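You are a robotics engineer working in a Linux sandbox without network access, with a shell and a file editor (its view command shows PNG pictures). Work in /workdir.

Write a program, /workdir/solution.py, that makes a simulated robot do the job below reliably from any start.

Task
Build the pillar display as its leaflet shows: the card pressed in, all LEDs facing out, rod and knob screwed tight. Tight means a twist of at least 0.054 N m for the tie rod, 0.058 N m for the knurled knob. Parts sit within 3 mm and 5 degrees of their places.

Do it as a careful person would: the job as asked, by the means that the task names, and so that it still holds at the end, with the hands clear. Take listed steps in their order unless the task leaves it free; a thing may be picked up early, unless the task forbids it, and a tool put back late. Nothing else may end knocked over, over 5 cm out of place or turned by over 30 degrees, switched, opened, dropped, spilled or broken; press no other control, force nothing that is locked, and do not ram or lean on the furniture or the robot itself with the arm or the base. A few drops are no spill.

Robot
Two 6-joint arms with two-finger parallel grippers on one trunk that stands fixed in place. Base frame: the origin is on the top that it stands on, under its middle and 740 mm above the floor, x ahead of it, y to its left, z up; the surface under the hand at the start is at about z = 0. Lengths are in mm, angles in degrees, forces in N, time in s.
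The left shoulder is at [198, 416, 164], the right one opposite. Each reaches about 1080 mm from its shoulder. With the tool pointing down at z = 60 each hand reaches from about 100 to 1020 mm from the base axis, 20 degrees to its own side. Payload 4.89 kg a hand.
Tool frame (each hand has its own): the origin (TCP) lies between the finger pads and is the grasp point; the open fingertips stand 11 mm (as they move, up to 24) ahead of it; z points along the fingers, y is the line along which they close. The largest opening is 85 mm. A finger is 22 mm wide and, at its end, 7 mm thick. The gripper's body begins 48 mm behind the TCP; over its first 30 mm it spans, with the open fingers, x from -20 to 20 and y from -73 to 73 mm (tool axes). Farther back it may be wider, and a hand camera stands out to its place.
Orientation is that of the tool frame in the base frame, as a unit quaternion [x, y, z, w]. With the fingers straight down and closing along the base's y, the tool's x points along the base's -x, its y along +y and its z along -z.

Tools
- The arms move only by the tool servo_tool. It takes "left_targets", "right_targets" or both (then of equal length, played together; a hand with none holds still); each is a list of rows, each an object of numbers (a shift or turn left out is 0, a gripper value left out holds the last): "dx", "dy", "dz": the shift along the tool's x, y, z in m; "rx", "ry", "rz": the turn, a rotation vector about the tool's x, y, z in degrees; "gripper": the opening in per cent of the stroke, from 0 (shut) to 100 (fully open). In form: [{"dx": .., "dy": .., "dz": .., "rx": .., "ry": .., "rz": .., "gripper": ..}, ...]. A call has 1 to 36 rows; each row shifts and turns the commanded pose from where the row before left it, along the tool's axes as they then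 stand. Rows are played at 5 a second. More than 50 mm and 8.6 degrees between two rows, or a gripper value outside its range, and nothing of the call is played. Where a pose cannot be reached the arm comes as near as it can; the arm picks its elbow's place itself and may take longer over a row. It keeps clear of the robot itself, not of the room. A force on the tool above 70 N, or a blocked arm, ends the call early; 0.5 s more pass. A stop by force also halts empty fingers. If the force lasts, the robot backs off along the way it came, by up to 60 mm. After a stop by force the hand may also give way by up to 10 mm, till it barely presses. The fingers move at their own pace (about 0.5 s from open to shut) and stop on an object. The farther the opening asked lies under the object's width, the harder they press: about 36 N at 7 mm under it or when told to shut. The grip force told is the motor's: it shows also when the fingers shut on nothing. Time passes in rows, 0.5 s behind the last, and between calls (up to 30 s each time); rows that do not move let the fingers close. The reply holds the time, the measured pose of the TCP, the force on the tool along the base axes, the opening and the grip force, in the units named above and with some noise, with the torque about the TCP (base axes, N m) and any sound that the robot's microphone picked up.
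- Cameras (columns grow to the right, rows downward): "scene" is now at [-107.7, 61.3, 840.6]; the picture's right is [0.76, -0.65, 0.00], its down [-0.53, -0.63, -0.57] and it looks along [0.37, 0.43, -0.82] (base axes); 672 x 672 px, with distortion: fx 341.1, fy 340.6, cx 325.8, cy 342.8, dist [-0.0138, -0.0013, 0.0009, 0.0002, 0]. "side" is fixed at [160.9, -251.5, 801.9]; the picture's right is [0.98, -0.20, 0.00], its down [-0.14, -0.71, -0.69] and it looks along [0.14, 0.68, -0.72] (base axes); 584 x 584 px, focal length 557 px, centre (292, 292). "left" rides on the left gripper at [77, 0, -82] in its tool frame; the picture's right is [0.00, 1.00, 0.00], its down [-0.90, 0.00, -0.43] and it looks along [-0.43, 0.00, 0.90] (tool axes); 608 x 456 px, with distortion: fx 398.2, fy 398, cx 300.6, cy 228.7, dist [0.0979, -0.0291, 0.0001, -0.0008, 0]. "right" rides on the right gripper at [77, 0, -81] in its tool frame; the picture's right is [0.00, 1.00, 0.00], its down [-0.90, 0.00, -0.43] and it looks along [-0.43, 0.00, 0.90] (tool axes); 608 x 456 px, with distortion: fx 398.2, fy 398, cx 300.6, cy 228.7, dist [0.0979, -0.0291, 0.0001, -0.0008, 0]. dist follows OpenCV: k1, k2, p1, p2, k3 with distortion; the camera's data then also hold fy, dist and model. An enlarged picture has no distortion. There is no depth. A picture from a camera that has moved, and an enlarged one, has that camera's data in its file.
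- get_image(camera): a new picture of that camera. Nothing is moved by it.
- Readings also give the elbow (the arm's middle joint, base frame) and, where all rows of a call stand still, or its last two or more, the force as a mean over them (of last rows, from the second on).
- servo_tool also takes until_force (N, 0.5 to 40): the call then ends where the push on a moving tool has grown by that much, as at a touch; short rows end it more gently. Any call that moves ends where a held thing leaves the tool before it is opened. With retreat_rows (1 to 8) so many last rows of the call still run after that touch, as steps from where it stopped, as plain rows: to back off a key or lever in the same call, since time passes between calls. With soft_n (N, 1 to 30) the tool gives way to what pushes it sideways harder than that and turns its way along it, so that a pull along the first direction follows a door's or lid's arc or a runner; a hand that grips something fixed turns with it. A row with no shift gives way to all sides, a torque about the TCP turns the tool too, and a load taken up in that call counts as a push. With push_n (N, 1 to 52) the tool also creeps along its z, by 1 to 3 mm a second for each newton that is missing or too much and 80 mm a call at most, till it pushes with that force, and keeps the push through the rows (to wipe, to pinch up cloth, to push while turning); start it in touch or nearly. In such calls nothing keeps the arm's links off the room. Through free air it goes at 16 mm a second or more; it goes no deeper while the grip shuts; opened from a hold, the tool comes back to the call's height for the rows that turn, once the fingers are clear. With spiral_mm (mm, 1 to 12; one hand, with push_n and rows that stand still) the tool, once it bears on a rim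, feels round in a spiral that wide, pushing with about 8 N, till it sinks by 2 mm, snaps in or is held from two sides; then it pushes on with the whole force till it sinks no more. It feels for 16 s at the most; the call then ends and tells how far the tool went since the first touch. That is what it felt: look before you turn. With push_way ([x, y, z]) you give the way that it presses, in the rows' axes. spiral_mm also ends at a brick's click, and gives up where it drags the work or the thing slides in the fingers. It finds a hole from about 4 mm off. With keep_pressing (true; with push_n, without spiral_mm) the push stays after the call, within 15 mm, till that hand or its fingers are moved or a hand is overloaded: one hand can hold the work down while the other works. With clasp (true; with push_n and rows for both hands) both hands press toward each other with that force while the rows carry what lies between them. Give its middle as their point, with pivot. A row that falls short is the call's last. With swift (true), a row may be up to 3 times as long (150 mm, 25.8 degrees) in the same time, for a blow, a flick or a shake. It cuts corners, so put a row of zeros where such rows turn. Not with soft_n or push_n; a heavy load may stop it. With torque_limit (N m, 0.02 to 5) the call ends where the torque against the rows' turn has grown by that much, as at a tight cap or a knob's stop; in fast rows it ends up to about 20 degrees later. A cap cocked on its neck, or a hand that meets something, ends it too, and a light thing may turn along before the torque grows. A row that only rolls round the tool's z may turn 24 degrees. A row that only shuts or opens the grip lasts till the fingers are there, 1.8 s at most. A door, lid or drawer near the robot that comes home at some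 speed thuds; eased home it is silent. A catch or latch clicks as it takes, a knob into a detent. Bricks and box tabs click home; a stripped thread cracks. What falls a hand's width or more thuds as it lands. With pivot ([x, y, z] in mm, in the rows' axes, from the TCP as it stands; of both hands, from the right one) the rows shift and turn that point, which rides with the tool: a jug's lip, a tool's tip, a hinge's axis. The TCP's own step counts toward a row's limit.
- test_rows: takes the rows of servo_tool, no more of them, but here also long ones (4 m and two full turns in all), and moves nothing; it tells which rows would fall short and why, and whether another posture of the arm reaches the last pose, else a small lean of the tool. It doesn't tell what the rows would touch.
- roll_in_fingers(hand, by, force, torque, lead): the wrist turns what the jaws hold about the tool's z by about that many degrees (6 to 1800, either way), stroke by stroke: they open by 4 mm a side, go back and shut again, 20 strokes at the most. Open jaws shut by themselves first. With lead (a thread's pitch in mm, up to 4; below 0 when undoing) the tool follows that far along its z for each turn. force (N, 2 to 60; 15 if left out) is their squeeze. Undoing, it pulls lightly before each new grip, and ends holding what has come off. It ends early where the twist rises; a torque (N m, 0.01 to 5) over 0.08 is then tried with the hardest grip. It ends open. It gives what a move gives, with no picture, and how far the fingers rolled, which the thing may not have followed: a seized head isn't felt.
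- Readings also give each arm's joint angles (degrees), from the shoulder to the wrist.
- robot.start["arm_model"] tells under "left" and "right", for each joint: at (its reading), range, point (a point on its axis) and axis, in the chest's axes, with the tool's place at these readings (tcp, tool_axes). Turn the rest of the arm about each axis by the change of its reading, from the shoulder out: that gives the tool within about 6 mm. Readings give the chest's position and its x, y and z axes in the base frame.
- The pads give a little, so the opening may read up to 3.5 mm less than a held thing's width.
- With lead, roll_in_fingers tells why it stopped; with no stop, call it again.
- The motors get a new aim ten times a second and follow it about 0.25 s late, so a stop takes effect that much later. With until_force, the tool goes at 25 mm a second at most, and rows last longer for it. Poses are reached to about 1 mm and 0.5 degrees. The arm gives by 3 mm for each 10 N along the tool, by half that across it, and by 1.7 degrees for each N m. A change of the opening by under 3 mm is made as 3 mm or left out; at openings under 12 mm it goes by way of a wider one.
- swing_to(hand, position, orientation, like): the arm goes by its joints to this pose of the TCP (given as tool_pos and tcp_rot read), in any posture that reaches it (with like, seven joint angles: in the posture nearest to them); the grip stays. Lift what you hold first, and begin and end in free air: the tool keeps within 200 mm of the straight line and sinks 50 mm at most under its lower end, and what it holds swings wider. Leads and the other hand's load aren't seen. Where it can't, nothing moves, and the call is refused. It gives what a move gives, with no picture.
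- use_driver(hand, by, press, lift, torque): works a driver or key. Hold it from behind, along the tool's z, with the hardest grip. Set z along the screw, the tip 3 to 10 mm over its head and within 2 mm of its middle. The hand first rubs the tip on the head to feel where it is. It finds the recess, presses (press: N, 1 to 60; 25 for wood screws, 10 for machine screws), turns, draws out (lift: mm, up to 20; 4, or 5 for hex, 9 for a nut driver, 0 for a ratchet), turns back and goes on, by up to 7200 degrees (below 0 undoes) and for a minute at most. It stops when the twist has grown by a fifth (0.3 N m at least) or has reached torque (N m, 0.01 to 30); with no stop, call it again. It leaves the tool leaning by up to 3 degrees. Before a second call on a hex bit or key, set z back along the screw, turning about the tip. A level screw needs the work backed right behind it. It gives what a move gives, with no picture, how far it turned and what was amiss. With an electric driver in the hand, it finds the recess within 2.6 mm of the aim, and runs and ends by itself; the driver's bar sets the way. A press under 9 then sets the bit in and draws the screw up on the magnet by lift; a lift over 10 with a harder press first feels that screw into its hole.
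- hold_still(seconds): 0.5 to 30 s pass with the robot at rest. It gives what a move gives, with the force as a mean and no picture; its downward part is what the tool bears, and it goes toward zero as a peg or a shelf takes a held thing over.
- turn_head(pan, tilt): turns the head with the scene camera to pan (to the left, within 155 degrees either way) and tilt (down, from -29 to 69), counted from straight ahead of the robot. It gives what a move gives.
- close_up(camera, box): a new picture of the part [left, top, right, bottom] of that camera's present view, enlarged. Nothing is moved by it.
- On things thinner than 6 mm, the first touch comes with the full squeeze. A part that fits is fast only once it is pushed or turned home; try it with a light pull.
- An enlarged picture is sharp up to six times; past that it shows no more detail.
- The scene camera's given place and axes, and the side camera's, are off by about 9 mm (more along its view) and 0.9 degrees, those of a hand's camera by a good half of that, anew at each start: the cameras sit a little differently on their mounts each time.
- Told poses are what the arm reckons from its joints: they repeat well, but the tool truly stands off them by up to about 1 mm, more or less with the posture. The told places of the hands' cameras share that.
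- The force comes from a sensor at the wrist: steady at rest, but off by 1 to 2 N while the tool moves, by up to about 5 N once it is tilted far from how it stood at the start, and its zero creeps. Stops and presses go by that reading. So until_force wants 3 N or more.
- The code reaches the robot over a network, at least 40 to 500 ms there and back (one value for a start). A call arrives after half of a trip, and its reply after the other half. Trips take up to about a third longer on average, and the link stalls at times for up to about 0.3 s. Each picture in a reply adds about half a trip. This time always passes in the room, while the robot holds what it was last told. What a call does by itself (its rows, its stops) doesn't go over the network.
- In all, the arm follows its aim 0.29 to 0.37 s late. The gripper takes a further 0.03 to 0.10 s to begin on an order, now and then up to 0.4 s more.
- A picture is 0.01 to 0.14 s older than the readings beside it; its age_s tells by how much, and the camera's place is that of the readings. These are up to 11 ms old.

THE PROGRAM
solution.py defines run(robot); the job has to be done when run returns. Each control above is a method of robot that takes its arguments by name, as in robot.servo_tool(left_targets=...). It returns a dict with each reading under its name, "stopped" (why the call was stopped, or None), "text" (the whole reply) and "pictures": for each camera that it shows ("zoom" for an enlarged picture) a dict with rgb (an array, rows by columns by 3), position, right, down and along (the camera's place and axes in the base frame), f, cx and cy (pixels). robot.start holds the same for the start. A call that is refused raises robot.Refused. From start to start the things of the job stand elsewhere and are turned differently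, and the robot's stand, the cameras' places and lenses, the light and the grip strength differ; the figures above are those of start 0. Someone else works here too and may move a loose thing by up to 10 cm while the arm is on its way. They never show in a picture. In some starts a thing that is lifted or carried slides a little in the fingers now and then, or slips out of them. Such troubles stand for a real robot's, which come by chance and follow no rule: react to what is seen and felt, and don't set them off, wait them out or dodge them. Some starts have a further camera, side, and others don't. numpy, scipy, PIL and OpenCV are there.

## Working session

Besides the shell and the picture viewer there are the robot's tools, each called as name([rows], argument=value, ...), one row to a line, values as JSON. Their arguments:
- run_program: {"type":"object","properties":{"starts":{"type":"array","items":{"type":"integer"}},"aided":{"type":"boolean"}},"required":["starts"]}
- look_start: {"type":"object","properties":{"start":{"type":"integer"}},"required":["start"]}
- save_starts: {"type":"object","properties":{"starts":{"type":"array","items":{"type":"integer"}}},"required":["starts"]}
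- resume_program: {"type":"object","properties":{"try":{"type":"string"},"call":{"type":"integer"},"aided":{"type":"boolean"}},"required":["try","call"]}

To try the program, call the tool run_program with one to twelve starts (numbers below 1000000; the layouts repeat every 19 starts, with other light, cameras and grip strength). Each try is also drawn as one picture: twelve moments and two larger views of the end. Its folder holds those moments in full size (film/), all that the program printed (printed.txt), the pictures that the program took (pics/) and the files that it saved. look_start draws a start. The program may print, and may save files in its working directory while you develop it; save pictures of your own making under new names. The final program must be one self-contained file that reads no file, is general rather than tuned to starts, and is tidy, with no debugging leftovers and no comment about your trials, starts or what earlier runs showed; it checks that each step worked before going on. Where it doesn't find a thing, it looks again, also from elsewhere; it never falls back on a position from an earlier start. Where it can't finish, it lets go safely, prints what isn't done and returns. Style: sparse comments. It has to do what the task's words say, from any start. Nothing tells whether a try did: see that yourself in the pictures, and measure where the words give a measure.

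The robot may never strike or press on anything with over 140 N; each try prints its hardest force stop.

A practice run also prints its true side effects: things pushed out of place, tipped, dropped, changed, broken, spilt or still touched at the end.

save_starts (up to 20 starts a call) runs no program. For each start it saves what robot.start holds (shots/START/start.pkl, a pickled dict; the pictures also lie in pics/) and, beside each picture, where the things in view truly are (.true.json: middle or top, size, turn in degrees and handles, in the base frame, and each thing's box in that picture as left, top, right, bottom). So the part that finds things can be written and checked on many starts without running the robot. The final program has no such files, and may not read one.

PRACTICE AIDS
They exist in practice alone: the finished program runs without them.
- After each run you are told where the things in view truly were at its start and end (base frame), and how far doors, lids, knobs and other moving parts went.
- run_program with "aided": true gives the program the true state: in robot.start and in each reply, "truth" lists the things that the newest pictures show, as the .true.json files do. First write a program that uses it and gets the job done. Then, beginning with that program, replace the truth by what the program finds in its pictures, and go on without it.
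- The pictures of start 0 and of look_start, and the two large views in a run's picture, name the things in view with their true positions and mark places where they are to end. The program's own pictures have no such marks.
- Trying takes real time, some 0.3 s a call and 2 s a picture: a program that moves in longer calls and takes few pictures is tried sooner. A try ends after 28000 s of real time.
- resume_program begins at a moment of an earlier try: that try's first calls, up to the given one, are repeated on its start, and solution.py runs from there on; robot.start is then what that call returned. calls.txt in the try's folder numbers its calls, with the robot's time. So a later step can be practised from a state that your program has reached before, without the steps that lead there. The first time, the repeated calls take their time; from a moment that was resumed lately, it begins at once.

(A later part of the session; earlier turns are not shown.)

```bash
cd /workdir; cat src/h_job.py
```

```text
# ---------------------------------------------------------------- the job

TIGHT = 0.08  # N m
NAMES = {'card': 'card', 'rod': 'tie rod', 'post': 'corner post', 'module': 'LED module', 'cap': 'cap', 'knob': 'knob'}


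class Slid(Trouble):
    """The held part has slid so far that it has to be taken anew."""


def hops(option):
    """Offsets to try in turn when a part does not go in."""
    if option.parent is None:
        return [(0, 0)]
    if option.grasp.edgewise:
        return [(0, y * (1.4 if option.part.kind == 'card' else 3)) for y in (0, 1, -1, 2, -2, 3, -3, 4, -4)]
    if option.parent.kind == 'rack':
        return [(0, 0), (3, 0), (-3, 0), (6, 0), (-6, 0), (0, 3), (0, -3)]
    if option.part.kind == 'module':
        return [(1.8 * x, 0) for x in (0, 1, -1, 2, -2, 3, -3)] + [(x, y) for x in (0, 1.8, -1.8) for y in (2.5, -2.5)]
    rings = [(r * math.cos(a), r * math.sin(a)) for r, n in ((1.8, 6), (3.6, 10))
             for a in np.arange(n) * 2 * math.pi / n]
    return [(0, 0)] + sorted(rings, key=lambda hop: math.hypot(hop[0], 1.2 * hop[1]))


class Job:
    def __init__(self, robot):
        self.rig = Rig(robot)
        self.world = self.rig.world
        self.planner = Planner(self.world)
        self.sight = Sight(self.rig, self.planner)
        self.base, self.rack = self.sight.kit['base'], self.sight.kit['rack']
        self.todo = list(ORDER)
        self.rack_moved, self.lost, self.card_home = np.zeros(2), None, False

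    def clearance(self, part, grasp):
        """How far the hand draws back from a grasp to have its fingers well over the part."""
        return part.corners()[:, 2].max() - apply(part.T @ grasp.G, (0, 0, PAD))[2] + 40

    def seize(self, option):
        """Looks at a part and shuts the fingers on it."""
        part, arm, grasp = option.part, option.arm, option.grasp
        height = self.clearance(part, grasp)
        self.sight.calibrate(arm)
        if not part.astray:
            self.rig.spread(arm, 85)
            self.sight.look([arm], part.parent or part, part.T @ grasp.G)
        self.rig.spread(arm, grasp.width + SPARE)
        self.rig.travel(arm, part.drawn(grasp.G, height))
        try:
            self.sight.pinpoint(arm, part)
            self.close_on(option, height)
        except Missing:
            if not part.astray:
                self.sight.look([arm], part.parent or part)
            raise

    def close_on(self, option, height):
        part, arm, grasp = option.part, option.arm, option.grasp
        self.rig.move(arm, [part.drawn(grasp.G, h) for h in (height, height - 24)], 15)
        blocked = self.rig.feel(arm, part.T @ grasp.G)
        if not blocked:
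            self.rig.grip(arm, 0)
        note('seize', part.kind, blocked, arm.opening, untwist(inv(arm.T) @ part.T @ grasp.G), self.rig.force(arm))  # DBG
        if blocked or abs(arm.opening - grasp.width) > 2.5:
            self.world.shunned[arm].append(part.T @ grasp.G)
            self.rig.grip(arm, grasp.width + SPARE)
            self.rig.move(arm, part.drawn(grasp.G, height), 15)
            raise Missing(f'the fingers missed the {part.kind}')

    def take(self, option):
        """Takes a part and lifts it; True if it had fallen into its seat and could be finished where it was."""
        part, arm, grasp = option.part, option.arm, option.grasp
        self.seize(option)
        if part.parent is self.rack and len(self.world.on(self.rack)) == 1 and norm(self.rack_moved) > 20:
            self.slide(option, self.rack, -self.rack_moved)
        pad, depth = shift(z=PAD), stroke_of(part, part.parent) + part.sunk
        off = untwist(inv(arm.T @ pad) @ part.T @ grasp.G @ pad) * (1, 0, 1, 0, 1, 0)
        lifted = [part.drawn(grasp.G, depth + HOVER)]
        entered = option.parent is self.base and misfit(part, raised(option.target, self.height(option))) < 3
        if not part.astray:
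            part.home = part.parent, part.local
        part.attach(arm, arm.T @ pad @ twist(off) @ inv(grasp.G @ pad))
        part.views, part.sunk = [], 0
        arm.held, arm.gripped, arm.slid, self.rig.sounds = part, arm.opening, 0.0, ''
        if entered and self.height(option) < option.stroke + 1.5 and self.holds(option):
            return True
        if depth == 0:
            low = raised(arm.aim, 6)
            aside = (self.rig.way_up(arm, low, 0) or [low])[0]
            lifted = [low, aside, raised(aside, HOVER - 6)]
        self.rig.move(arm, lifted, 10)
        return False

    def slide(self, option, thing, offset):
        """Drags a thing by what is in the fingers, easing its weight so that it does not jam."""
        arm, before = option.arm, option.arm.T
        start = raised(arm.aim, 3)
        self.rig.move(arm, start, pressing=True)
        self.rig.feel(arm, shift(*offset * (1 + 3 / norm(offset))) @ start, 35)
        self.rig.move(arm, shift(*(arm.T - before)[:2, 3]) @ before)
        moved = (arm.T - before)[:2, 3]
        note('slide', thing.kind, offset, moved)  # DBG
        thing.local = shift(*moved) @ thing.local
        if thing is self.rack:
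            self.rack_moved = self.rack_moved + moved

    def let_go(self, option):
        arm = option.arm
        self.rig.grip(arm, option.grasp.width + LOOSE)
        self.rig.move(arm, raised(arm.aim, self.clearance(option.part, option.grasp)), 15)

    def make_room(self):
        """Slides the rack and the base away from a shoulder where they stand too near it."""
        for _ in range(3):
            offsets = self.planner.make_room(self.base, self.rack, self.todo)
            note('room', *offsets)  # DBG
            if not np.any(offsets):
                return
            for thing, offset in zip((self.rack, self.base), offsets):
                option = self.planner.drag(thing, offset) if offset.any() else None
                if option:
                    self.seize(option)
                    self.slide(option, thing, offset)
                    self.let_go(option)
                    self.sight.look([option.arm], thing, option.arm.T)

    def prepare(self):
        main = min(self.world.arms, key=lambda arm: norm(arm.foot - self.base.T[:3, 3]))
        self.sight.calibrate(main)
        for kind in ('rack', 'holder'):
            self.sight.look(self.world.arms, self.sight.kit[kind])
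        self.sight.fence()
        self.make_room()

    def detour(self, part):
        """A first move for a part on the table that cannot go to the base as it is."""
        planner, spots = self.planner, self.sight.free_spots(part)
        if not part.astray:
            return planner.relay(part, spots, lambda: planner.to_base(part, self.base))
        option = planner.rescue(part, self.base, spots)
        if option or part.kind == 'cap':
            return option
        return planner.relay(part, self.sight.free_spots(part, part.shape.height / 2),
                             lambda: planner.rescue(part, self.base, spots[:4]), lying(part))

    def nudge(self, part):
        """Pushes a stray part that cannot be taken where it lies to where it can, or at least to another place."""
        kept, others = part.local, []
        visited = [T for thing, T in self.sight.refuted if thing is part]
        for arm, T, offset in itertools.islice(self.planner.pushes(part, visited), 24):
            part.local = shift(*offset) @ kept
            good, part.local = self.detour(part), kept
            if not good:
                others.append((arm, T, offset))
            elif self.push(part, arm, T, offset):
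                return True
        return any(self.push(part, *way) for way in others[:3])

    def push(self, part, arm, T, offset):
        """Sets the shut fingers down behind a part and pushes it; False if they came down on something."""
        self.rig.grip(arm, 0)
        self.rig.travel(arm, raised(T, 40))
        self.rig.feel(arm, raised(T, -3), 5, 3, 5)
        start = raised(arm.T, 1.5)
        down = gap(start, T)[0] < 3
        if down:
            self.rig.move(arm, start)
            self.rig.feel(arm, shift(*offset) @ start, 7, 3)
            part.local = shift(*(arm.T - start)[:2, 3]) @ part.local
            self.rig.move(arm, shift(*-3 * unit(offset)) @ arm.aim)
        note('nudge', part.kind, offset, untwist(inv(T) @ start), (arm.T - start)[:3, 3], self.rig.force(arm))  # DBG
        self.rig.move(arm, raised(arm.aim, 40), 15)
        return down

    def choose(self, kind):
        loose = next((t for t in self.world.things if t.kind == kind and t.parent is None), None)
        option = self.planner.next_move(kind, self.base) or loose and self.detour(loose)
        if loose and (option is None and (loose.astray or not self.planner.all_picks(loose))
                      or loose.astray and self.sight.trust(loose, loose.T) < 0.65):
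            self.nudge(loose)
            self.lose(loose)
            raise Trouble(f'the {kind} could not be taken where it lay')
        if option is None:
            self.make_room()
            raise Trouble(f'no arm can bring the {kind} to the base')
        note('choose', kind, option.arm.name, f'{option.cost:.1f}', option.parent and option.parent.kind, np.round(option.seat[:3, 3]), option.grasp.width, f'{math.degrees(math.acos(min(1, -option.grasp.G[2, 2]))):.0f}')  # DBG
        return option

    def height(self, option):
        """How far the part is above its seat."""
        return option.part.T[2, 3] - option.target[2, 3]

    def check_grasp(self, option, limit):
        part, arm = option.part, option.arm
        self.sight.in_hand(arm)
        swing = gap(inv(part.local), option.grasp.G)[1] * (part.kind == 'cap')
        if option.parent is self.base and (arm.slid > limit or swing > 3.5):
            raise Slid(f'the {part.kind} has slid in the fingers')

    def aim(self, option):
        """Measures the seat and the held part from beside the seat, then goes over it."""
        part, arm = option.part, option.arm

        def over(height):
            return raised(option.target @ inv(part.local), option.stroke + HOVER + height)
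        if option.parent is None:
            self.rig.travel(arm, over(0))
        else:
            y = over(0)[:3, 1]
            poses = [((abs(a) + abs(b) + h) / 30, shift(*(a * unit(np.cross(UP, y)) + b * y)) @ over(h))
                     for a in (0, -40) for b in (22, -22, 50, -50) for h in (5, 35)]
            self.sight.look([arm], option.parent, over(0), poses)
        self.check_grasp(option, 8 if part.kind == 'card' else math.inf)
        self.rig.travel(arm, over(0))

    def insert(self, option):
        """Lowers the held part into its seat; if that fails, it is drawn straight out again unless it holds fast."""
        try:
            self.feel_in(option)
        except Trouble as trouble:
            out = raised(option.arm.aim, max(option.stroke - self.height(option), 0) + HOVER)
            if isinstance(trouble, Dropped) or not self.rig.feel(option.arm, out, 10):
                raise

    def feel_in(self, option):
        part, arm = option.part, option.arm
        height, heights = option.stroke + 2, []
        for k, hop in enumerate(hops(option)):
            goal = option.target @ shift(*hop) @ inv(part.local)
            self.rig.feel(arm, raised(goal, height + 3))
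            note('over', part.kind, np.round(hop, 1), untwist(inv(option.target @ shift(*hop)) @ part.T))  # DBG
            touched = self.rig.feel(arm, raised(goal, -8), 6, 3.5, 10)
            note('touch', part.kind, touched, untwist(inv(option.target) @ part.T), self.rig.force(arm), truth(part))  # DBG
            if not touched or k == 0 and option.parent and self.sight.has_moved(arm, option.parent):
                break
            heights.append(self.height(option))
            height = max(heights[-1], option.stroke)
            if self.holds(option):
                return
            if part.kind == 'module' and heights[-1] < heights[0] - 1.5:  # it is swinging in the fingers
                break
            option.rim = min(option.rim, self.height(option))
            self.rig.move(arm, raised(arm.aim, max(height - self.height(option), 0) + 3), 10)
        raise (Slid if arm.slid > 2.5 and k else Trouble)(f'the {part.kind} does not go in')

    def holds(self, option):
        """Finishes what the first touch began, and tells whether the part may be let go."""
        kind, height = option.part.kind, self.height(option)
        if option.parent is self.base and kind == 'card':
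            return self.press_card(option)
        if option.parent is self.base and kind in ('rod', 'knob'):
            return self.start_thread(option)
        if kind != 'cap' and 4 < height < min(option.stroke - 8, 30):
            self.rig.feel(option.arm, raised(option.arm.aim, -height - 8), 12, 3.5, 10)
            self.rig.move(option.arm, raised(option.arm.aim, 1.5))
            return True
        return height < (4 if option.parent else 12)

    def press_card(self, option):
        """Presses until the slot snaps; hard only once the slot has a hold of the card."""
        arm = option.arm
        if self.height(option) < 0.5 and 'snap' not in self.rig.sounds and not self.resists(arm, arm.T):
            return False
        if not self.snaps(arm, 15):
            entered = option.part.T
            if self.height(option) > max(option.rim - 1.2, 2) and not self.resists(arm, arm.T):
                return False
            if not self.snaps(arm, 24):
                if not self.resists(arm, arm.T):
                    raise Slid('the card has slid in the fingers')
                if option.grasp.edgewise:
                    return True
                self.bear_on_shield(option, raised(entered, 0.7))
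                if not (self.snaps(arm, 32) or self.snaps(arm, 40) or self.resists(arm, arm.T)):
                    raise Slid('the card does not hold')
        self.rig.feel(arm, raised(arm.aim, -8), 10, 2)
        note('card', f'{self.height(option):.1f}', self.rig.force(arm))  # DBG
        self.card_home = True
        return True

    def snaps(self, arm, force):
        """Presses straight down, allowing for the arm's greater give along the tool, unless a snap has been heard."""
        if 'snap' not in self.rig.sounds:
            give = 0.15 * force * (UP + arm.T[2, 2] * arm.T[:3, 2])
            self.rig.move(arm, shift(*-give - 7 * UP) @ arm.T, 2, until_force=force)
            note('card', force, f'{arm.held.T[2, 3] - 35.5:.1f}', self.rig.reply.get('heard'), self.rig.force(arm))  # DBG
        return 'snap' in self.rig.sounds

    def bear_on_shield(self, option, card):
        """Takes the card anew by its top, with the fingertips on the ledge of its shield, where they cannot slide."""
        arm = option.arm
        tips = apply(arm.T, lattice((-11, 11), (0,), (fingertip(2),)))
        tip = tips[tips[:, 2] < tips[:, 2].min() + 1].mean(0)
        self.rig.grip(arm, option.grasp.width + LOOSE)
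        with suppress(Trouble):
            self.rig.move(arm, shift(*apply(card, (0, 0, 52.7)) - tip) @ arm.T, 10)
        self.rig.grip(arm, 0)
        option.part.attach(arm, card)
        arm.gripped, arm.slid = arm.opening, SAG
        note('shield', arm.opening)  # DBG

    def resists(self, arm, T, force=1.5):
        """Whether the held part resists a light pull from the tool pose T."""
        self.rig.move(arm, T, pressing=True)
        rest = self.rig.force(arm)[2]
        self.rig.move(arm, raised(T, 2), pressing=True)
        note('pull', rest, rest - self.rig.force(arm)[2])  # DBG
        return rest - self.rig.force(arm)[2] > force

    def start_thread(self, option):
        """Gives the part half a turn and tries with a light pull whether the thread has taken."""
        arm, axis, start = option.arm, option.target, raised(option.arm.aim, -1)
        spare = max(math.degrees(arm.config(start)[5]) + 169, 0)
        poses = [axis @ turn(z=-a) @ inv(axis) @ start for a in FIRST_TURN if a <= spare]
        self.rig.move(arm, poses, pressing=True)
        note('turned', f'{self.height(option):.1f}', self.rig.force(arm))  # DBG
        taken = self.resists(arm, raised(poses[-1], 1), 2.3)
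        self.rig.move(arm, raised(poses[-1], 0.8) if taken else [raised(T, 3) for T in poses[::-1]])
        return taken

    def tighten(self, option):
        """Turns a part whose thread has taken until the twist stops it twice at the same place."""
        arm, stops, turned = option.arm, 0, 0.0
        self.rig.grip(arm, option.grasp.width + LOOSE)
        centre = apply(option.target @ option.grasp.G, (0, 0, option.stroke * -0.6))
        centred = np.r_[arm.config(shift(*centre) @ DOWN)[:5], arm.config(arm.T)[5]]
        self.rig.move(arm, curve(arm, [arm.config(arm.aim), centred]))
        while stops < 2 and turned < 4000:
            reply = self.rig.read(self.rig.robot.roll_in_fingers(hand=arm.name, by=900, lead=1.0, torque=TIGHT))
            arm.aim, rolled = arm.T, abs(float(reply.get('fingers rolled', 900)))
            note('roll', reply['stopped'], rolled, arm.T[:3, 3], reply.get('heard'), arm.config(arm.T)[5])  # DBG
            stops = 0 if not reply['stopped'] else stops + 1 if rolled < 12 else 1
            turned += max(rolled, 45)
        return stops == 2

    def release(self, option):
        """Lets go of a part that is down in its place, and checks that it stays there."""
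        part, arm, fitted = option.part, option.arm, option.parent is self.base
        arm.held = None
        part.attach(option.parent, option.target)
        if fitted and part.kind in ('rod', 'knob'):
            good = self.tighten(option)
            self.let_go(option)
        else:
            self.let_go(option)
            good = self.card_home if fitted and part.kind == 'card' else self.sight.seated(arm, part)
        if not good or not fitted and part.kind not in TOPS and (part.parent is None or part.kind == 'card'):
            self.lose(part, doubt=not good)
        elif fitted:
            self.todo.remove(part.kind)

    def refuge(self, option, at_home):
        """Where the held part can be put for a new grasp: where it came from, or on the bare table."""
        part, (parent, seat), places = option.part, option.part.home, []
        stands = [([np.eye(4)], 0)] * (part.kind not in ('card', 'rod'))
        for rests, length in stands + [(lying(part), part.shape.height / 2)] * (part.kind != 'cap'):
            spots = self.sight.free_spots(part, length)
            places += [(None, table_seats(some, rests)) for some in (spots[:6], spots[6:]) if some]
        places.insert(0 if at_home and parent else len(places), (parent, [seat @ turn(z=a) for a in TURNS[part.kind]]))
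        return next(filter(None, (self.planner.seating(part, option.arm, option.grasp, *p) for p in places)), option)

    def deliver(self, option):
        """Places the held part; after a failure it tries afresh, and in the end stands the part somewhere safe."""
        part, arm, grasp = option.part, option.arm, option.grasp
        at_home = itertools.cycle((True, False, False))
        for attempt in range(8):
            try:
                if attempt == 0 and part.upright:
                    self.check_grasp(option, 7 if part.shape.height < 100 else 14)
                self.aim(option)
                self.insert(option)
                return option
            except Trouble as trouble:
                if isinstance(trouble, Dropped):
                    raise
                print(f'Trying again: {trouble}.')
                note('trouble', trouble)  # DBG
                onward = attempt < 3 and option.parent is self.base and not isinstance(trouble, Slid)
            onward = onward and self.planner.seating(part, arm, grasp, *self.planner.open_seats(part, self.base))
            option = onward or self.refuge(option, next(at_home))
        raise Trouble(f'the {part.kind} cannot be set down')

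    def lose(self, part, doubt=True):
        """Strikes a part off what is known, so that it is looked for next."""
        part.attach(None, part.T)
        self.sight.refuted += [(part, part.T)] * doubt
        self.world.things.remove(part)
        self.lost = part

    def open_seats(self, part):
        return [self.base.T @ seat for seat in self.planner.open_seats(part, self.base)[1]]

    def recover(self):
        """Finds the lost part; it may be in a seat, in its holder or anywhere around."""
        part, (parent, local) = self.lost, self.lost.home or (None, self.lost.local)
        home, last = local if parent is None else parent.T @ local, part.T[:2, 3]
        places = [last]
        for place in [home[:2, 3], self.base.T[:2, 3]] + [last + 230 * turn(z=a)[:2, 0] for a in range(0, 360, 60)]:
            places += [place] if norm(places - place).min() > 130 else []
        likely = [home, part.T, level(part.T)] + self.open_seats(part)[::len(TURNS[part.kind])]
        part.local, part.views = self.sight.search(part, places, likely)
        if part.kind in ('post', 'module') and part.T[2, 2] < -0.3:
            part.local = part.T @ end_for_end(part)
        if part.kind == 'card' and part.T[:3, 0] @ home[:3, 0] < 0:
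            part.local = part.T @ turn(z=180)
        if part.shape.rounds:
            part.local = part.T @ turn(z=math.degrees(math.atan2(-part.T[2, 0], part.T[2, 1])))
        self.world.things.append(part)
        self.lost, part.home = None, (parent, local)
        seat = min(self.open_seats(part), key=lambda S: misfit(part, S))
        if misfit(part, seat) < 4 and part.kind in ('post', 'module', 'cap'):
            part.attach(self.base, seat)
            part.views = []
            self.todo.remove(part.kind)
        elif parent and min(misfit(part, parent.T @ local @ turn(z=a)) for a in range(0, 360, 90)) < 7:
            part.attach(parent, part.T)
        elif part.kind in TOPS and misfit(part, level(part.T)) < 3:
            part.local, part.views = level(part.T), []
        elif part.upright:
            under = [t for t in self.sight.standing() if box_distances(part.T[:3, 3], t.T, t.shape.boxes) < 45]
            part.sunk = max([stroke_of(part, t) for t in under] + [0])
        note('found', part.kind, part.parent and part.parent.kind, part.astray, part.sunk, untwist(part.T), truth(part))  # DBG

    def step(self):
        if self.lost:
            return self.recover()
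        option = self.choose(self.todo[0])
        part, arm = option.part, option.arm
        try:
            self.release(option if self.take(option) else self.deliver(option))
        except Dropped:
            note('dropped', part.kind, part.T[:3, 3])  # DBG
            arm.held = None
            self.lose(part)
            self.rig.grip(arm, option.grasp.width + LOOSE)
            self.rig.move(arm, raised(arm.aim, max(OVERHEAD - arm.T[2, 3], 40)), 15)
            raise
        except Missing:
            self.lose(part)
            raise

    def loosen(self):
        """Opens fingers that were left shut."""
        for arm in self.world.arms:
            if arm.shut and arm.held is None:
                self.rig.grip(arm, arm.opening + LOOSE)

    def persist(self, action, attempts=6):
        for attempt in range(attempts):
            try:
                return action()
            except Trouble as trouble:
                if attempt == attempts - 1 or isinstance(trouble, Hopeless) or any(arm.held for arm in self.world.arms):
                    raise
                print(f'Trying again: {trouble}.')
                note('trouble', trouble)  # DBG
                self.loosen()

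    def build(self):
        self.sight.survey()
        self.persist(self.prepare)
        for _ in range(5 * len(ORDER)):
            if not self.todo:
                return
            self.persist(self.step)
        raise Trouble('too many attempts have failed')

    def withdraw(self):
        """Lowers what is still held until it is borne, lets go and raises the hands."""
        for arm in self.world.arms:
            with suppress(Trouble):
                if arm.held:
                    self.rig.feel(arm, raised(arm.aim, -arm.held.corners()[:, 2].min() - 8), 5)
            arm.held = None
            with suppress(Trouble):
                self.loosen()
                if arm.T[2, 3] < OVERHEAD + 70:
                    self.rig.move(arm, raised(arm.aim, OVERHEAD + 70 - arm.T[2, 3]), 15)


def run(robot):
    job = Job(robot)
    start_notes(job)  # DBG
    try:
        job.build()
        print('The pillar display is built.')
    except Exception as trouble:
        note('STOP', __import__('traceback').format_exc())  # DBG
        print(f'Stopped: {trouble}. Not done:', ', '.join(NAMES[kind] for kind in job.todo))
    job.withdraw()
```

```bash
cd /workdir; cat src/g_sight.py
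```

```text
# ---------------------------------------------------------------- looking

class Moved(Trouble):
    """A thing was found in a new place, so the plan has to be made anew."""


class Missing(Trouble):
    """A part is not where it was thought to be."""


class Hopeless(Trouble):
    """Trying again would not help."""


def aimed(point, yaw, tilt, side, distance):
    """The tool pose at which the hand's camera has the point in its picture, clear of the fingers."""
    seen = MOUNT[:3, 3] + distance * turn(y=-19)[:3, 2]
    return flat(*point[:2], yaw, point[2]) @ DOWN @ turn(x=side) @ turn(y=tilt) @ shift(*-seen)


def extent(things):
    return np.concatenate([t.corners() for t in things])


class Sight:
    """Finds the things and keeps their places up to date."""

    def __init__(self, rig, planner):
        self.rig, self.world, self.planner = rig, rig.world, planner
        self.kit = {kind: Thing(kind, np.eye(4)) for kind in TOPS}
        self.stock = stock(self.kit['holder'], self.kit['rack'])
        self.views, self.ends, self.unchecked, self.refuted = [], None, set(), []
        self.sought = {thing: (0.0, None) for thing in self.kit.values()}

    def family(self, thing):
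        return [thing] + [t for t in self.stock + list(self.kit.values()) if t.parent is thing]

    def standing(self):
        return [t for t in self.kit.values() if t in self.world.things and t.parent is None and not t.astray]

    def firm(self, thing):
        """A thing and those parts on it that have no play to speak of."""
        return [t for t in self.family(thing) if t is thing or (thing.kind == 'base' and t.kind != 'module')]

    def others(self, *things):
        return [t for t in self.world.things if t not in things and not isinstance(t.parent, Arm)]

    def match(self, view, things, frame, but=()):
        return Match(view, things, frame, self.others(*things, *but))

    def hunt(self, views, part, place):
        return Hunt(views, part, place, self.others(part), self.world.fixed[:1])

    def trust(self, thing, T):
        """Less than 1 for a place at which the thing was looked for in vain."""
        return 0.85 ** sum(t is thing and gap(T, at)[0] < 15 for t, at in self.refuted)

    def vacant(self, thing, T):
        others = [t for t in self.standing() if t is not thing and t not in self.sought]
        return all(box_distances(T[:3, 3], t.T, t.shape.boxes) > 5 for t in others)

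    def spot(self, view, thing, centre=None):
        """The likeliest place of a thing in a view, as (score, pose); a score of 1 is a plain find."""
        far = self.ends[0]
        centre, reach = (view.T[:2, 3], 520) if centre is None else (centre, 260)
        region = ((max(centre[0] - reach, 0), min(centre[0] + reach, far)), (centre[1] - reach, centre[1] + reach))
        found = [(score * self.trust(thing, T), T) for score, T in detect(view, thing, self.family(thing)[1:], region)
                 if self.vacant(thing, T)]
        return max(found, key=lambda f: f[0], default=(0.0, None))

    def admit(self, thing, T):
        thing.attach(None, T)
        self.unchecked.add(thing)
        self.world.things += [t for t in self.family(thing) if t not in self.world.things]

    def accept(self, thing):
        """Ends the search for a thing; what was thought to stand in the same place is sought afresh."""
        self.admit(thing, self.sought.pop(thing)[1])
        for other, (score, T) in self.sought.items():
            if score and not self.vacant(other, T):
                self.sought[other] = (0.0, None)

    def scan(self, view, centre=None):
        """Keeps the likeliest place so far of each thing that is sought; the arms keep clear of a fair guess."""
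        self.views.append(view)
        for thing, (best, _) in self.sought.items():
            score, T = self.spot(view, thing, centre) if best < 1.1 else (0, None)
            note('spot', thing.kind, len(self.views), f'{score:.2f}', T[:2, 3].round(), round(yaw_of(T))) if score > 0.5 else 0  # DBG
            if score > best:
                self.sought[thing] = score, T
                if score > 0.35 and (thing in self.unchecked or thing not in self.world.things):
                    self.admit(thing, T)

    def survey(self):
        """Looks round from high up; the shoulders stay as they are until it is known what stands near them."""
        for side in (1, -1):
            centres = [(330, side * y) for y in (-150, 200, 560)]
            whole, *parts = self.rig.head_pictures(45 * side, centres)
            self.views.append(whole)
            self.ends = table_ends(self.views)
            for view, centre in zip(parts, centres):
                self.scan(view, centre)
        for pitch, lean in ((-20, 0), (-10, 27), (-10, -27), (22, -30), (22, 0), (22, 30)):
            for arm in self.world.arms:
                heading = arm.config(arm.T)[0]
                poses = arm.pose(np.array([(heading, reach, 720, math.radians(pitch), math.radians(lean), 0)
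                                           for reach in range(300, 541, 40)]))
                for T in sorted(poses, key=lambda T: abs(T[0, 3] - 380)):
                    with suppress(Trouble):
                        self.rig.travel(arm, T, effort=0)
                        self.scan(self.rig.picture(arm))
                        break
            self.ends = table_ends(self.views)
            self.world.fixed = walls(self.ends)
        note('survey', len(self.views), np.round(self.ends), *[f'{t.kind} {s:.2f}' for t, (s, T) in self.sought.items()])  # DBG
        self.world.fixed.append((np.eye(4), box(500, 3000, 0, 270, 950)[None]))
        while self.sought:
            self.locate(max(self.sought, key=lambda thing: self.sought[thing][0]), enough=0.85)
        self.fence()

    def fence(self):
        things = self.standing()
        y = self.kit['base'].T[1, 3]
        leaflet = find_leaflet(self.views, things, ((200, self.ends[0]), (y - 550, y + 550)))
        note('leaflet', None if leaflet is None else np.round([*apply(leaflet, (97, 0, 0))[:2], yaw_of(leaflet) - 90]))  # DBG
        self.world.fence(shift(extent(things)[:, 0].max() + 20, y) if leaflet is None else leaflet, self.ends)

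    def around(self, point, distances, near=None):
        """Poses that look at a point, each with a cost; those turned like near are liked best."""
        poses = []
        for yaw, tilt, side, distance in itertools.product(range(0, 360, 30), (-8, 8, 24), (0, 20, -20), distances):
            T = aimed(point, yaw, tilt, side, distance)
            cost = abs(tilt - 8) / 12 + abs(side) / 8 + (distance - distances[0]) / 50
            poses.append((cost + (0 if near is None else gap(near, T)[1] / 25), T))
        return poses

    def vantage(self, arms, things, poses):
        """Takes one of the arms to one of the poses from which the things show well; returns that arm."""
        choices = []
        for arm in arms:
            costs = self.planner.rate(arm, [[T] for _, T in poses], arm.opening, load=self.rig.load(arm))
            costs += [cost + 4 * (not arm.calibrated) for cost, _ in poses]
            for k in np.argsort(costs)[:10]:
                if costs[k] < np.inf:
                    count = len(self.match(self.rig.view(arm, poses[k][1]), things, np.eye(4)).points) if things else 1
                    choices.append((costs[k] - 7 * math.log(count + 1), arm, poses[k][1]))
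        choices.sort(key=lambda choice: choice[0])
        for effort, some in ((1, choices), (2, choices[:3])):
            for _, arm, T in some:
                with suppress(NoWay):
                    self.rig.travel(arm, T, effort)
                    return arm
        raise NoWay('no place to look from')

    def locate(self, thing, arms=None, enough=1.05):
        """Searches the table for a thing, beginning where it was last seen and ending close by the shoulders."""
        arms, known = arms or self.world.arms, thing in self.world.things
        self.sought.setdefault(thing, (0.0, None))
        sure = [t for t in self.standing() if t not in self.sought] or arms
        middle = np.mean([t.T[:2, 3] for t in ([thing] if known and thing not in self.unchecked else sure)], 0)
        spots = [(thing.T[:2, 3] + (d, d), arms, thing.T[:2, 3]) for d in (0, 70, -70) if known]
        for xs, ys, teams in (((200, 480), range(-600, 901, 250), [arms]),
                              ((130, 340), range(-725, 901, 250), [[arm] for arm in arms])):
            spots += [(p, team, None) for p in sorted(itertools.product(xs, ys), key=lambda p: norm(p - middle))
                      for team in teams]
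        for k, (spot, team, centre) in enumerate(spots):
            if self.sought[thing][0] > max(0.75, enough - 0.05 * k):
                return self.accept(thing)
            with suppress(NoWay):
                self.scan(self.rig.picture(self.vantage(team, [], self.around([*spot, 0], (470, 540)))), centre)
                note('locate', thing.kind, np.round(spot), f'{self.sought[thing][0]:.2f}', view=self.views[-1])  # DBG
        del self.sought[thing]
        raise (Missing if thing.kind in SEATS else Trouble)(f'the {thing.kind} was not found')

    def fit(self, view, thing, reach=12.0, loose=0.0):
        turning = thing.kind != 'knob'
        match = self.match(view, self.firm(thing), level(thing.T)).search((reach, reach, 0, 0, 0, 4 * turning))
        return match.refine((6, 6, 0.7 * turning + 6 * loose, loose, loose, 4 * turning))

    def look(self, arms, thing, near=None, poses=()):
        """Measures where a thing stands on the table."""
        family, before = self.firm(thing), thing.T
        middle = extent(family).mean(0)
        distance = 170 + 0.8 * np.ptp(extent(family), axis=0).max()
        arm = self.vantage(arms, family, list(poses) + [
            (cost + 6, T) for cost, T in self.around(middle, (distance, distance + 70), near)])
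        if not arm.calibrated:
            self.calibrate(arm)
            return self.look([arm], thing, near, poses)
        match = self.fit(self.rig.picture(arm, extent(family), 26), thing)
        if match.support() < 0.75:
            match = max(match, self.fit(match.view, thing, 24.0), key=Match.support)
        note('look', thing.kind, f'{match.weaker_support():.2f}', match=match)  # DBG
        good = match.support() > 0.45 and match.weaker_support() > 0.33
        if good and thing in self.unchecked:
            support, thing.local = orient(match.view, thing, self.family(thing)[1:], level(match.T), 2.0)
            match = self.fit(match.view, thing, 3.0)
            good = support > 0.33 or match.support() > 0.75
        if not good:
            self.refuted.append((thing, before))
            self.locate(thing, arms)
            raise Moved(f'the {thing.kind} has to be looked at again')
        thing.local = match.T
        self.unchecked.discard(thing)
        if gap(before, thing.T)[0] > 15 or gap(before, thing.T)[1] > 15:
            raise Moved(f'the {thing.kind} stands otherwise than it was thought to')

    def calibrate(self, arm):
        """Finds how the hand's camera sits on its mount, from views of one thing from several sides."""
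        if arm.calibrated:
            return
        self.rig.spread(arm, 85)
        plans, stations = [], ((-110, 5, 250), (-55, 20, 420), (0, 0, 240), (55, 20, 420), (110, 5, 250))
        changes = list(itertools.product((0, 50, 110), (0, 25, -25), (0, -18, 14), (0, 18, -18)))
        for thing in (t for t in self.standing() if t.kind != 'knob'):
            middle = apply(thing.T, (0, 0, 30))
            heading = math.degrees(arm.config(shift(*middle) @ DOWN)[0])
            wishes = [[aimed(middle, heading + roll + more, tilt + lean, side, distance + back)
                       for back, more, lean, side in changes] for roll, tilt, distance in stations]
            costs = [self.planner.rate(arm, np.array(w)[:, None], 85) + np.arange(len(w)) / 12 for w in wishes]
            poses = [w[c.argmin()] for w, c in zip(wishes, costs) if c.min() < np.inf]
            plans.append((sum(min(c.min(), 25) for c in costs) + 12 * (thing.kind != 'base'), thing, poses))
        _, thing, poses = min(plans, key=lambda p: p[0])
        views = []
        for T in poses:
            with suppress(NoWay):
                self.rig.travel(arm, T)
                views.append(self.rig.picture(arm, thing.corners(), 45))
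        arm.calibrated = self.find_eye(arm, thing, views)
        if not arm.calibrated:
            self.refuted.append((thing, thing.T))
            self.locate(thing)
            raise Trouble(f'the {arm.name} camera could not be set up')

    def find_eye(self, arm, thing, views):
        """Fits the camera's place on its mount and the thing's place on the table to the views together."""
        def residuals(v):
            arm.eye = twist(v[:6])
            errors = [m.errors(m.pixels(np.r_[v[6:9], 0, 0, v[9]]))[m.fits] / m.scale / math.sqrt(m.fits.sum())
                      for m in matches]
            return np.concatenate([e / 0.1 for e in errors] + [v / (5, 5, 8, 0.6, 0.6, 0.6, 30, 30, 0.3, 10)])
        tries, before = [], thing.T
        for depth in (0, 8, -8, 16, -16):
            arm.eye = shift(z=depth)
            tries.append([self.fit(view, thing, 22, 1.0) for view in views])
        matches = max(tries, key=lambda found: sum(m.support() ** 2 for m in found))
        for least, reach in ((2, 8), (3, 4), (3, 0)):
            [note('cal', thing.kind, match=m) for m in matches if reach == 0]  # DBG
            matches = [m for m in matches if m.support() > 0.55]
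            if len(matches) < least:
                break
            v = least_squares(residuals, np.zeros(10)).x
            error = 0.1 * norm(residuals(v)[:-10]) / math.sqrt(len(matches))
            thing.local = level(thing.T) @ flat(*v[[6, 7, 9]])
            note('eye', arm.name, len(matches), v, f'{error:.2f}')  # DBG
            if reach == 0 and error < 0.7:
                return True
            matches = [self.fit(view, thing, reach, 0.3) for view in views]
        arm.eye, thing.local = np.eye(4), before
        return False

    def pinpoint(self, arm, part):
        """Measures a part by itself, from close above."""
        leaning, turning, found = part.kind == 'rod', not part.shape.rounds, []
        view, before = self.rig.picture(arm, part.corners(), 90 if leaning else 25), part.T
        if part.views:
            hunt = self.hunt(part.views + [view], part, before[:2, 3])
            _, T = hunt.settle(before, False)
            near = self.match(hunt.views[-1], [Thing(part.kind, T)], T, [part]).refine((1, 1, 1, 0, 0, 0))
            note('pin2', part.kind, f'{_:.2f}', untwist(inv(before) @ T), truth(part), match=near)  # DBG
            if near.support() < 0.25 or gap(before, T)[0] > 8:
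                raise Missing(f'the {part.kind} is not where it was seen')
            return part.attach(part.parent, near.change @ T)
        for angle in (0, 180) if part.kind == 'module' else (0,):
            part.attach(part.parent, before @ turn(z=angle))
            for reach in ((0, 0, 0, 10, 10, 0), (0, 0, 0, 2, 2, 0)) if leaning else ((3, 3, 0, 0, 0, 0),):
                match = self.match(view, [part], part.T @ shift(z=24 if part.parent else 0)).search(reach)
                match.refine((0.6, 0.6, 0.5, 3, 3, 0) if leaning else (2, 2, 0.4, 0.5, 0.3, 2 * turning))
                part.attach(part.parent, match.change @ part.T)
            facing = 2 * greenness(view, [part]) if part.kind == 'module' else 0
            found.append((match.support() + facing, match.support(), part.T))
            note('pin', part.kind, f'{facing:.2f}', untwist(inv(before) @ part.T), truth(part), match=match)  # DBG
        _, support, T = max(found, key=lambda f: f[0])
        part.attach(part.parent, T)
        if (support < (0.55 if leaning else 0.4) or part.kind in ('card', 'rod') and tint(view, part) == 0
                or part.kind == 'knob' and hole_shows([view], T @ end_for_end(part)) > 0.1):
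            part.attach(part.parent, before)
            raise Missing(f'the {part.kind} is not where it was seen')
        if gap(before, T)[1] > 4.5:
            raise Moved(f'the {part.kind} stands otherwise than it was thought to')

    def in_hand(self, arm):
        """Measures how the held part has slid and swung in the fingers; if it has, against two backgrounds."""
        part, views = arm.held, []
        while True:
            views.append(self.rig.picture(arm, np.concatenate([part.corners(), part.corners() - SAG * UP]), 20))
            views[-1].screens.pop()
            T = swung(views[-1], part, arm) if part.kind == 'cap' else hanging(views, part, arm)
            higher = raised(arm.aim, 45)
            note('hand', part.kind, len(views), untwist(inv(part.T) @ T), truth(part, T), match=Match(views[-1], [part], part.T), extra=dict(opening=arm.opening, gripped=arm.gripped))  # DBG
            cramped = self.world.room(arm, higher, arm.opening, load=self.rig.load(arm))[0] < 0
            if len(views) == 2 or max(gap(T, part.T)) < 1.5 or cramped:
                break
            self.rig.move(arm, higher, 15)
        arm.gripped, arm.slid = arm.opening, max(arm.slid + (part.T - T)[2, 3], 0)
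        part.attach(arm, T)

    def seated(self, arm, part):
        """Whether a part that was just let go shows in its place."""
        match = self.match(self.rig.picture(arm, part.corners(), 25), [part], part.T @ shift(z=part.shape.height))
        match.search((2, 2, 0, 0, 0, 0)).refine((1.5, 1.5, 1, 0.5, 0.5, 1.0 * (not part.shape.rounds)))
        note('seated', part.kind, truth(part), match=match)  # DBG
        return match.support() > 0.4 and abs(match.x[2]) < 2.5

    def has_moved(self, arm, thing):
        """Whether what the hand's camera sees of a thing plainly differs from where it should be."""
        match = self.match(self.rig.picture(arm), self.firm(thing), level(thing.T))
        match.search((4, 4, 0, 0, 0, 0)).refine((2, 2, 1, 0.3, 0.3, 1))
        note('there', thing.kind, match=match)  # DBG
        return len(match.points) > 60 and match.support() < 0.25

    def surround(self, point, distance, offsets, points=None):
        """Pictures of a point, with the camera as near as may be to these offsets from above it."""
        views, arm = [], None
        for offset in offsets:
            poses = [(cost + norm((T @ MOUNT)[:2, 3] - point[:2] - offset) / (distance / 25), T)
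                     for cost, T in self.around(point, (distance, distance + 60), arm and arm.T)]
            with suppress(NoWay):
                arm = self.vantage([a for a in self.world.arms if a.calibrated], [], poses)
                views.append(self.rig.picture(arm, points))
        return views

    def follow(self, views):
        """Takes in shifts of the things on the table, such as a falling part causes."""
        for thing in self.standing():
            def best_fit():
                return max((self.fit(view, thing) for view in views), key=lambda m: m.fits.sum() * m.support())
            before, match = thing.local, best_fit()
            if match.support() < 0.45 and len(match.points) > 40:
                score, T = max((self.spot(view, thing, before[:2, 3]) for view in views), key=lambda f: f[0])
                if score > 0.7:
                    self.admit(thing, T)
                    match = best_fit()
            thing.local = match.T if match.support() > 0.55 and max(gap(match.T, before)) > 2 else before
            note('follow', thing.kind, f'{match.support():.2f}', untwist(inv(before) @ thing.T)) if thing.local is not before else 0  # DBG

    def sightings(self, part, place, likely, sides):
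        """Looks for a part round a place, first from afar and then from near; yields (score, pose, views)."""
        views = self.surround(np.r_[place, 20], 400, 170 * np.r_[sides, [(0, 0)]])
        if len(views) < 2:
            return
        self.follow(views)
        found = self.hunt(views, part, place).candidates(likely)
        note('far', part.kind, np.round(place), *[f'{s:.2f}' for s, _ in found[:3]], view=views[-1], more=views)  # DBG
        while found and found[0][0] > 0.2:
            middle = apply(found[0][1], part.shape.bounds.mean(0))
            same = [norm(apply(T, part.shape.bounds.mean(0)) - middle) < 30 for _, T in found]
            seeds = [T for (_, T), near in zip(found, same) if near][:6]
            found = [f for f, near in zip(found, same) if not near and f[0] > 0.3]
            ghost = Thing(part.kind, seeds[0])
            self.world.things.append(ghost)
            try:
                frame = np.r_[lattice(*np.add.outer(middle, (-45, 45))), ghost.corners()]
                close = self.surround(middle, 260, 95 * sides, frame)
            finally:
                self.world.things.remove(ghost)
            close = close if len(close) > 2 else close + views
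            score, T = self.hunt(close, part, middle[:2]).candidates(seeds)[0]
            note('near', part.kind, f'{score:.2f}', truth(part, T), view=close[0], more=close, pose=T)  # DBG
            yield score * self.trust(part, T), T, close

    def search(self, part, places, likely):
        """Looks for a fallen part round each of the places in turn; gives its pose and the views that show it."""
        best = (0.0, None, [])
        for k, place in enumerate(places + places[:1]):
            sides = np.array([turn(z=a + 60 * k)[:2, 0] for a in (0, 120, 240)])
            for sighting in self.sightings(part, place, likely, sides):
                best = max(best, sighting, key=lambda s: s[0])
                if best[0] > 0.3:
                    break
            if best[0] > max(0.26 - 0.03 * k, 0.17):
                return best[1:]
        raise Hopeless(f'the fallen {part.kind} was not found')

    def free_spots(self, part, length=0.0):
        """Bare places on the mat with room for a part, the nearest to the base first."""
        middle, radius = self.kit['base'].T[:2, 3], max(norm(part.shape.bounds[1, :2]) + 30, length + 15)
        plan, mat, _ = bare_mat(self.views, [(c - 400, c + 400) for c in middle], 10)
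        bare = cv2.erode((mat > 0.6).astype(np.uint8), np.ones((2 * round(radius / 10) + 1,) * 2), borderValue=0)
        points = plan.points[::2, ::2][bare[::2, ::2] > 0]
        balls = np.c_[points + radius * UP, np.full(len(points), radius)][:, None]
        points = points[self.world.ball_room(balls, [part]) > 0, :2]
        spots = []
        for point in sorted(points, key=lambda p: norm(p - middle) + 2 * self.planner.inset(shift(*p))):
            spots += [point] if all(norm(point - spot) > 50 for spot in spots) else []
        return spots[:16]
```

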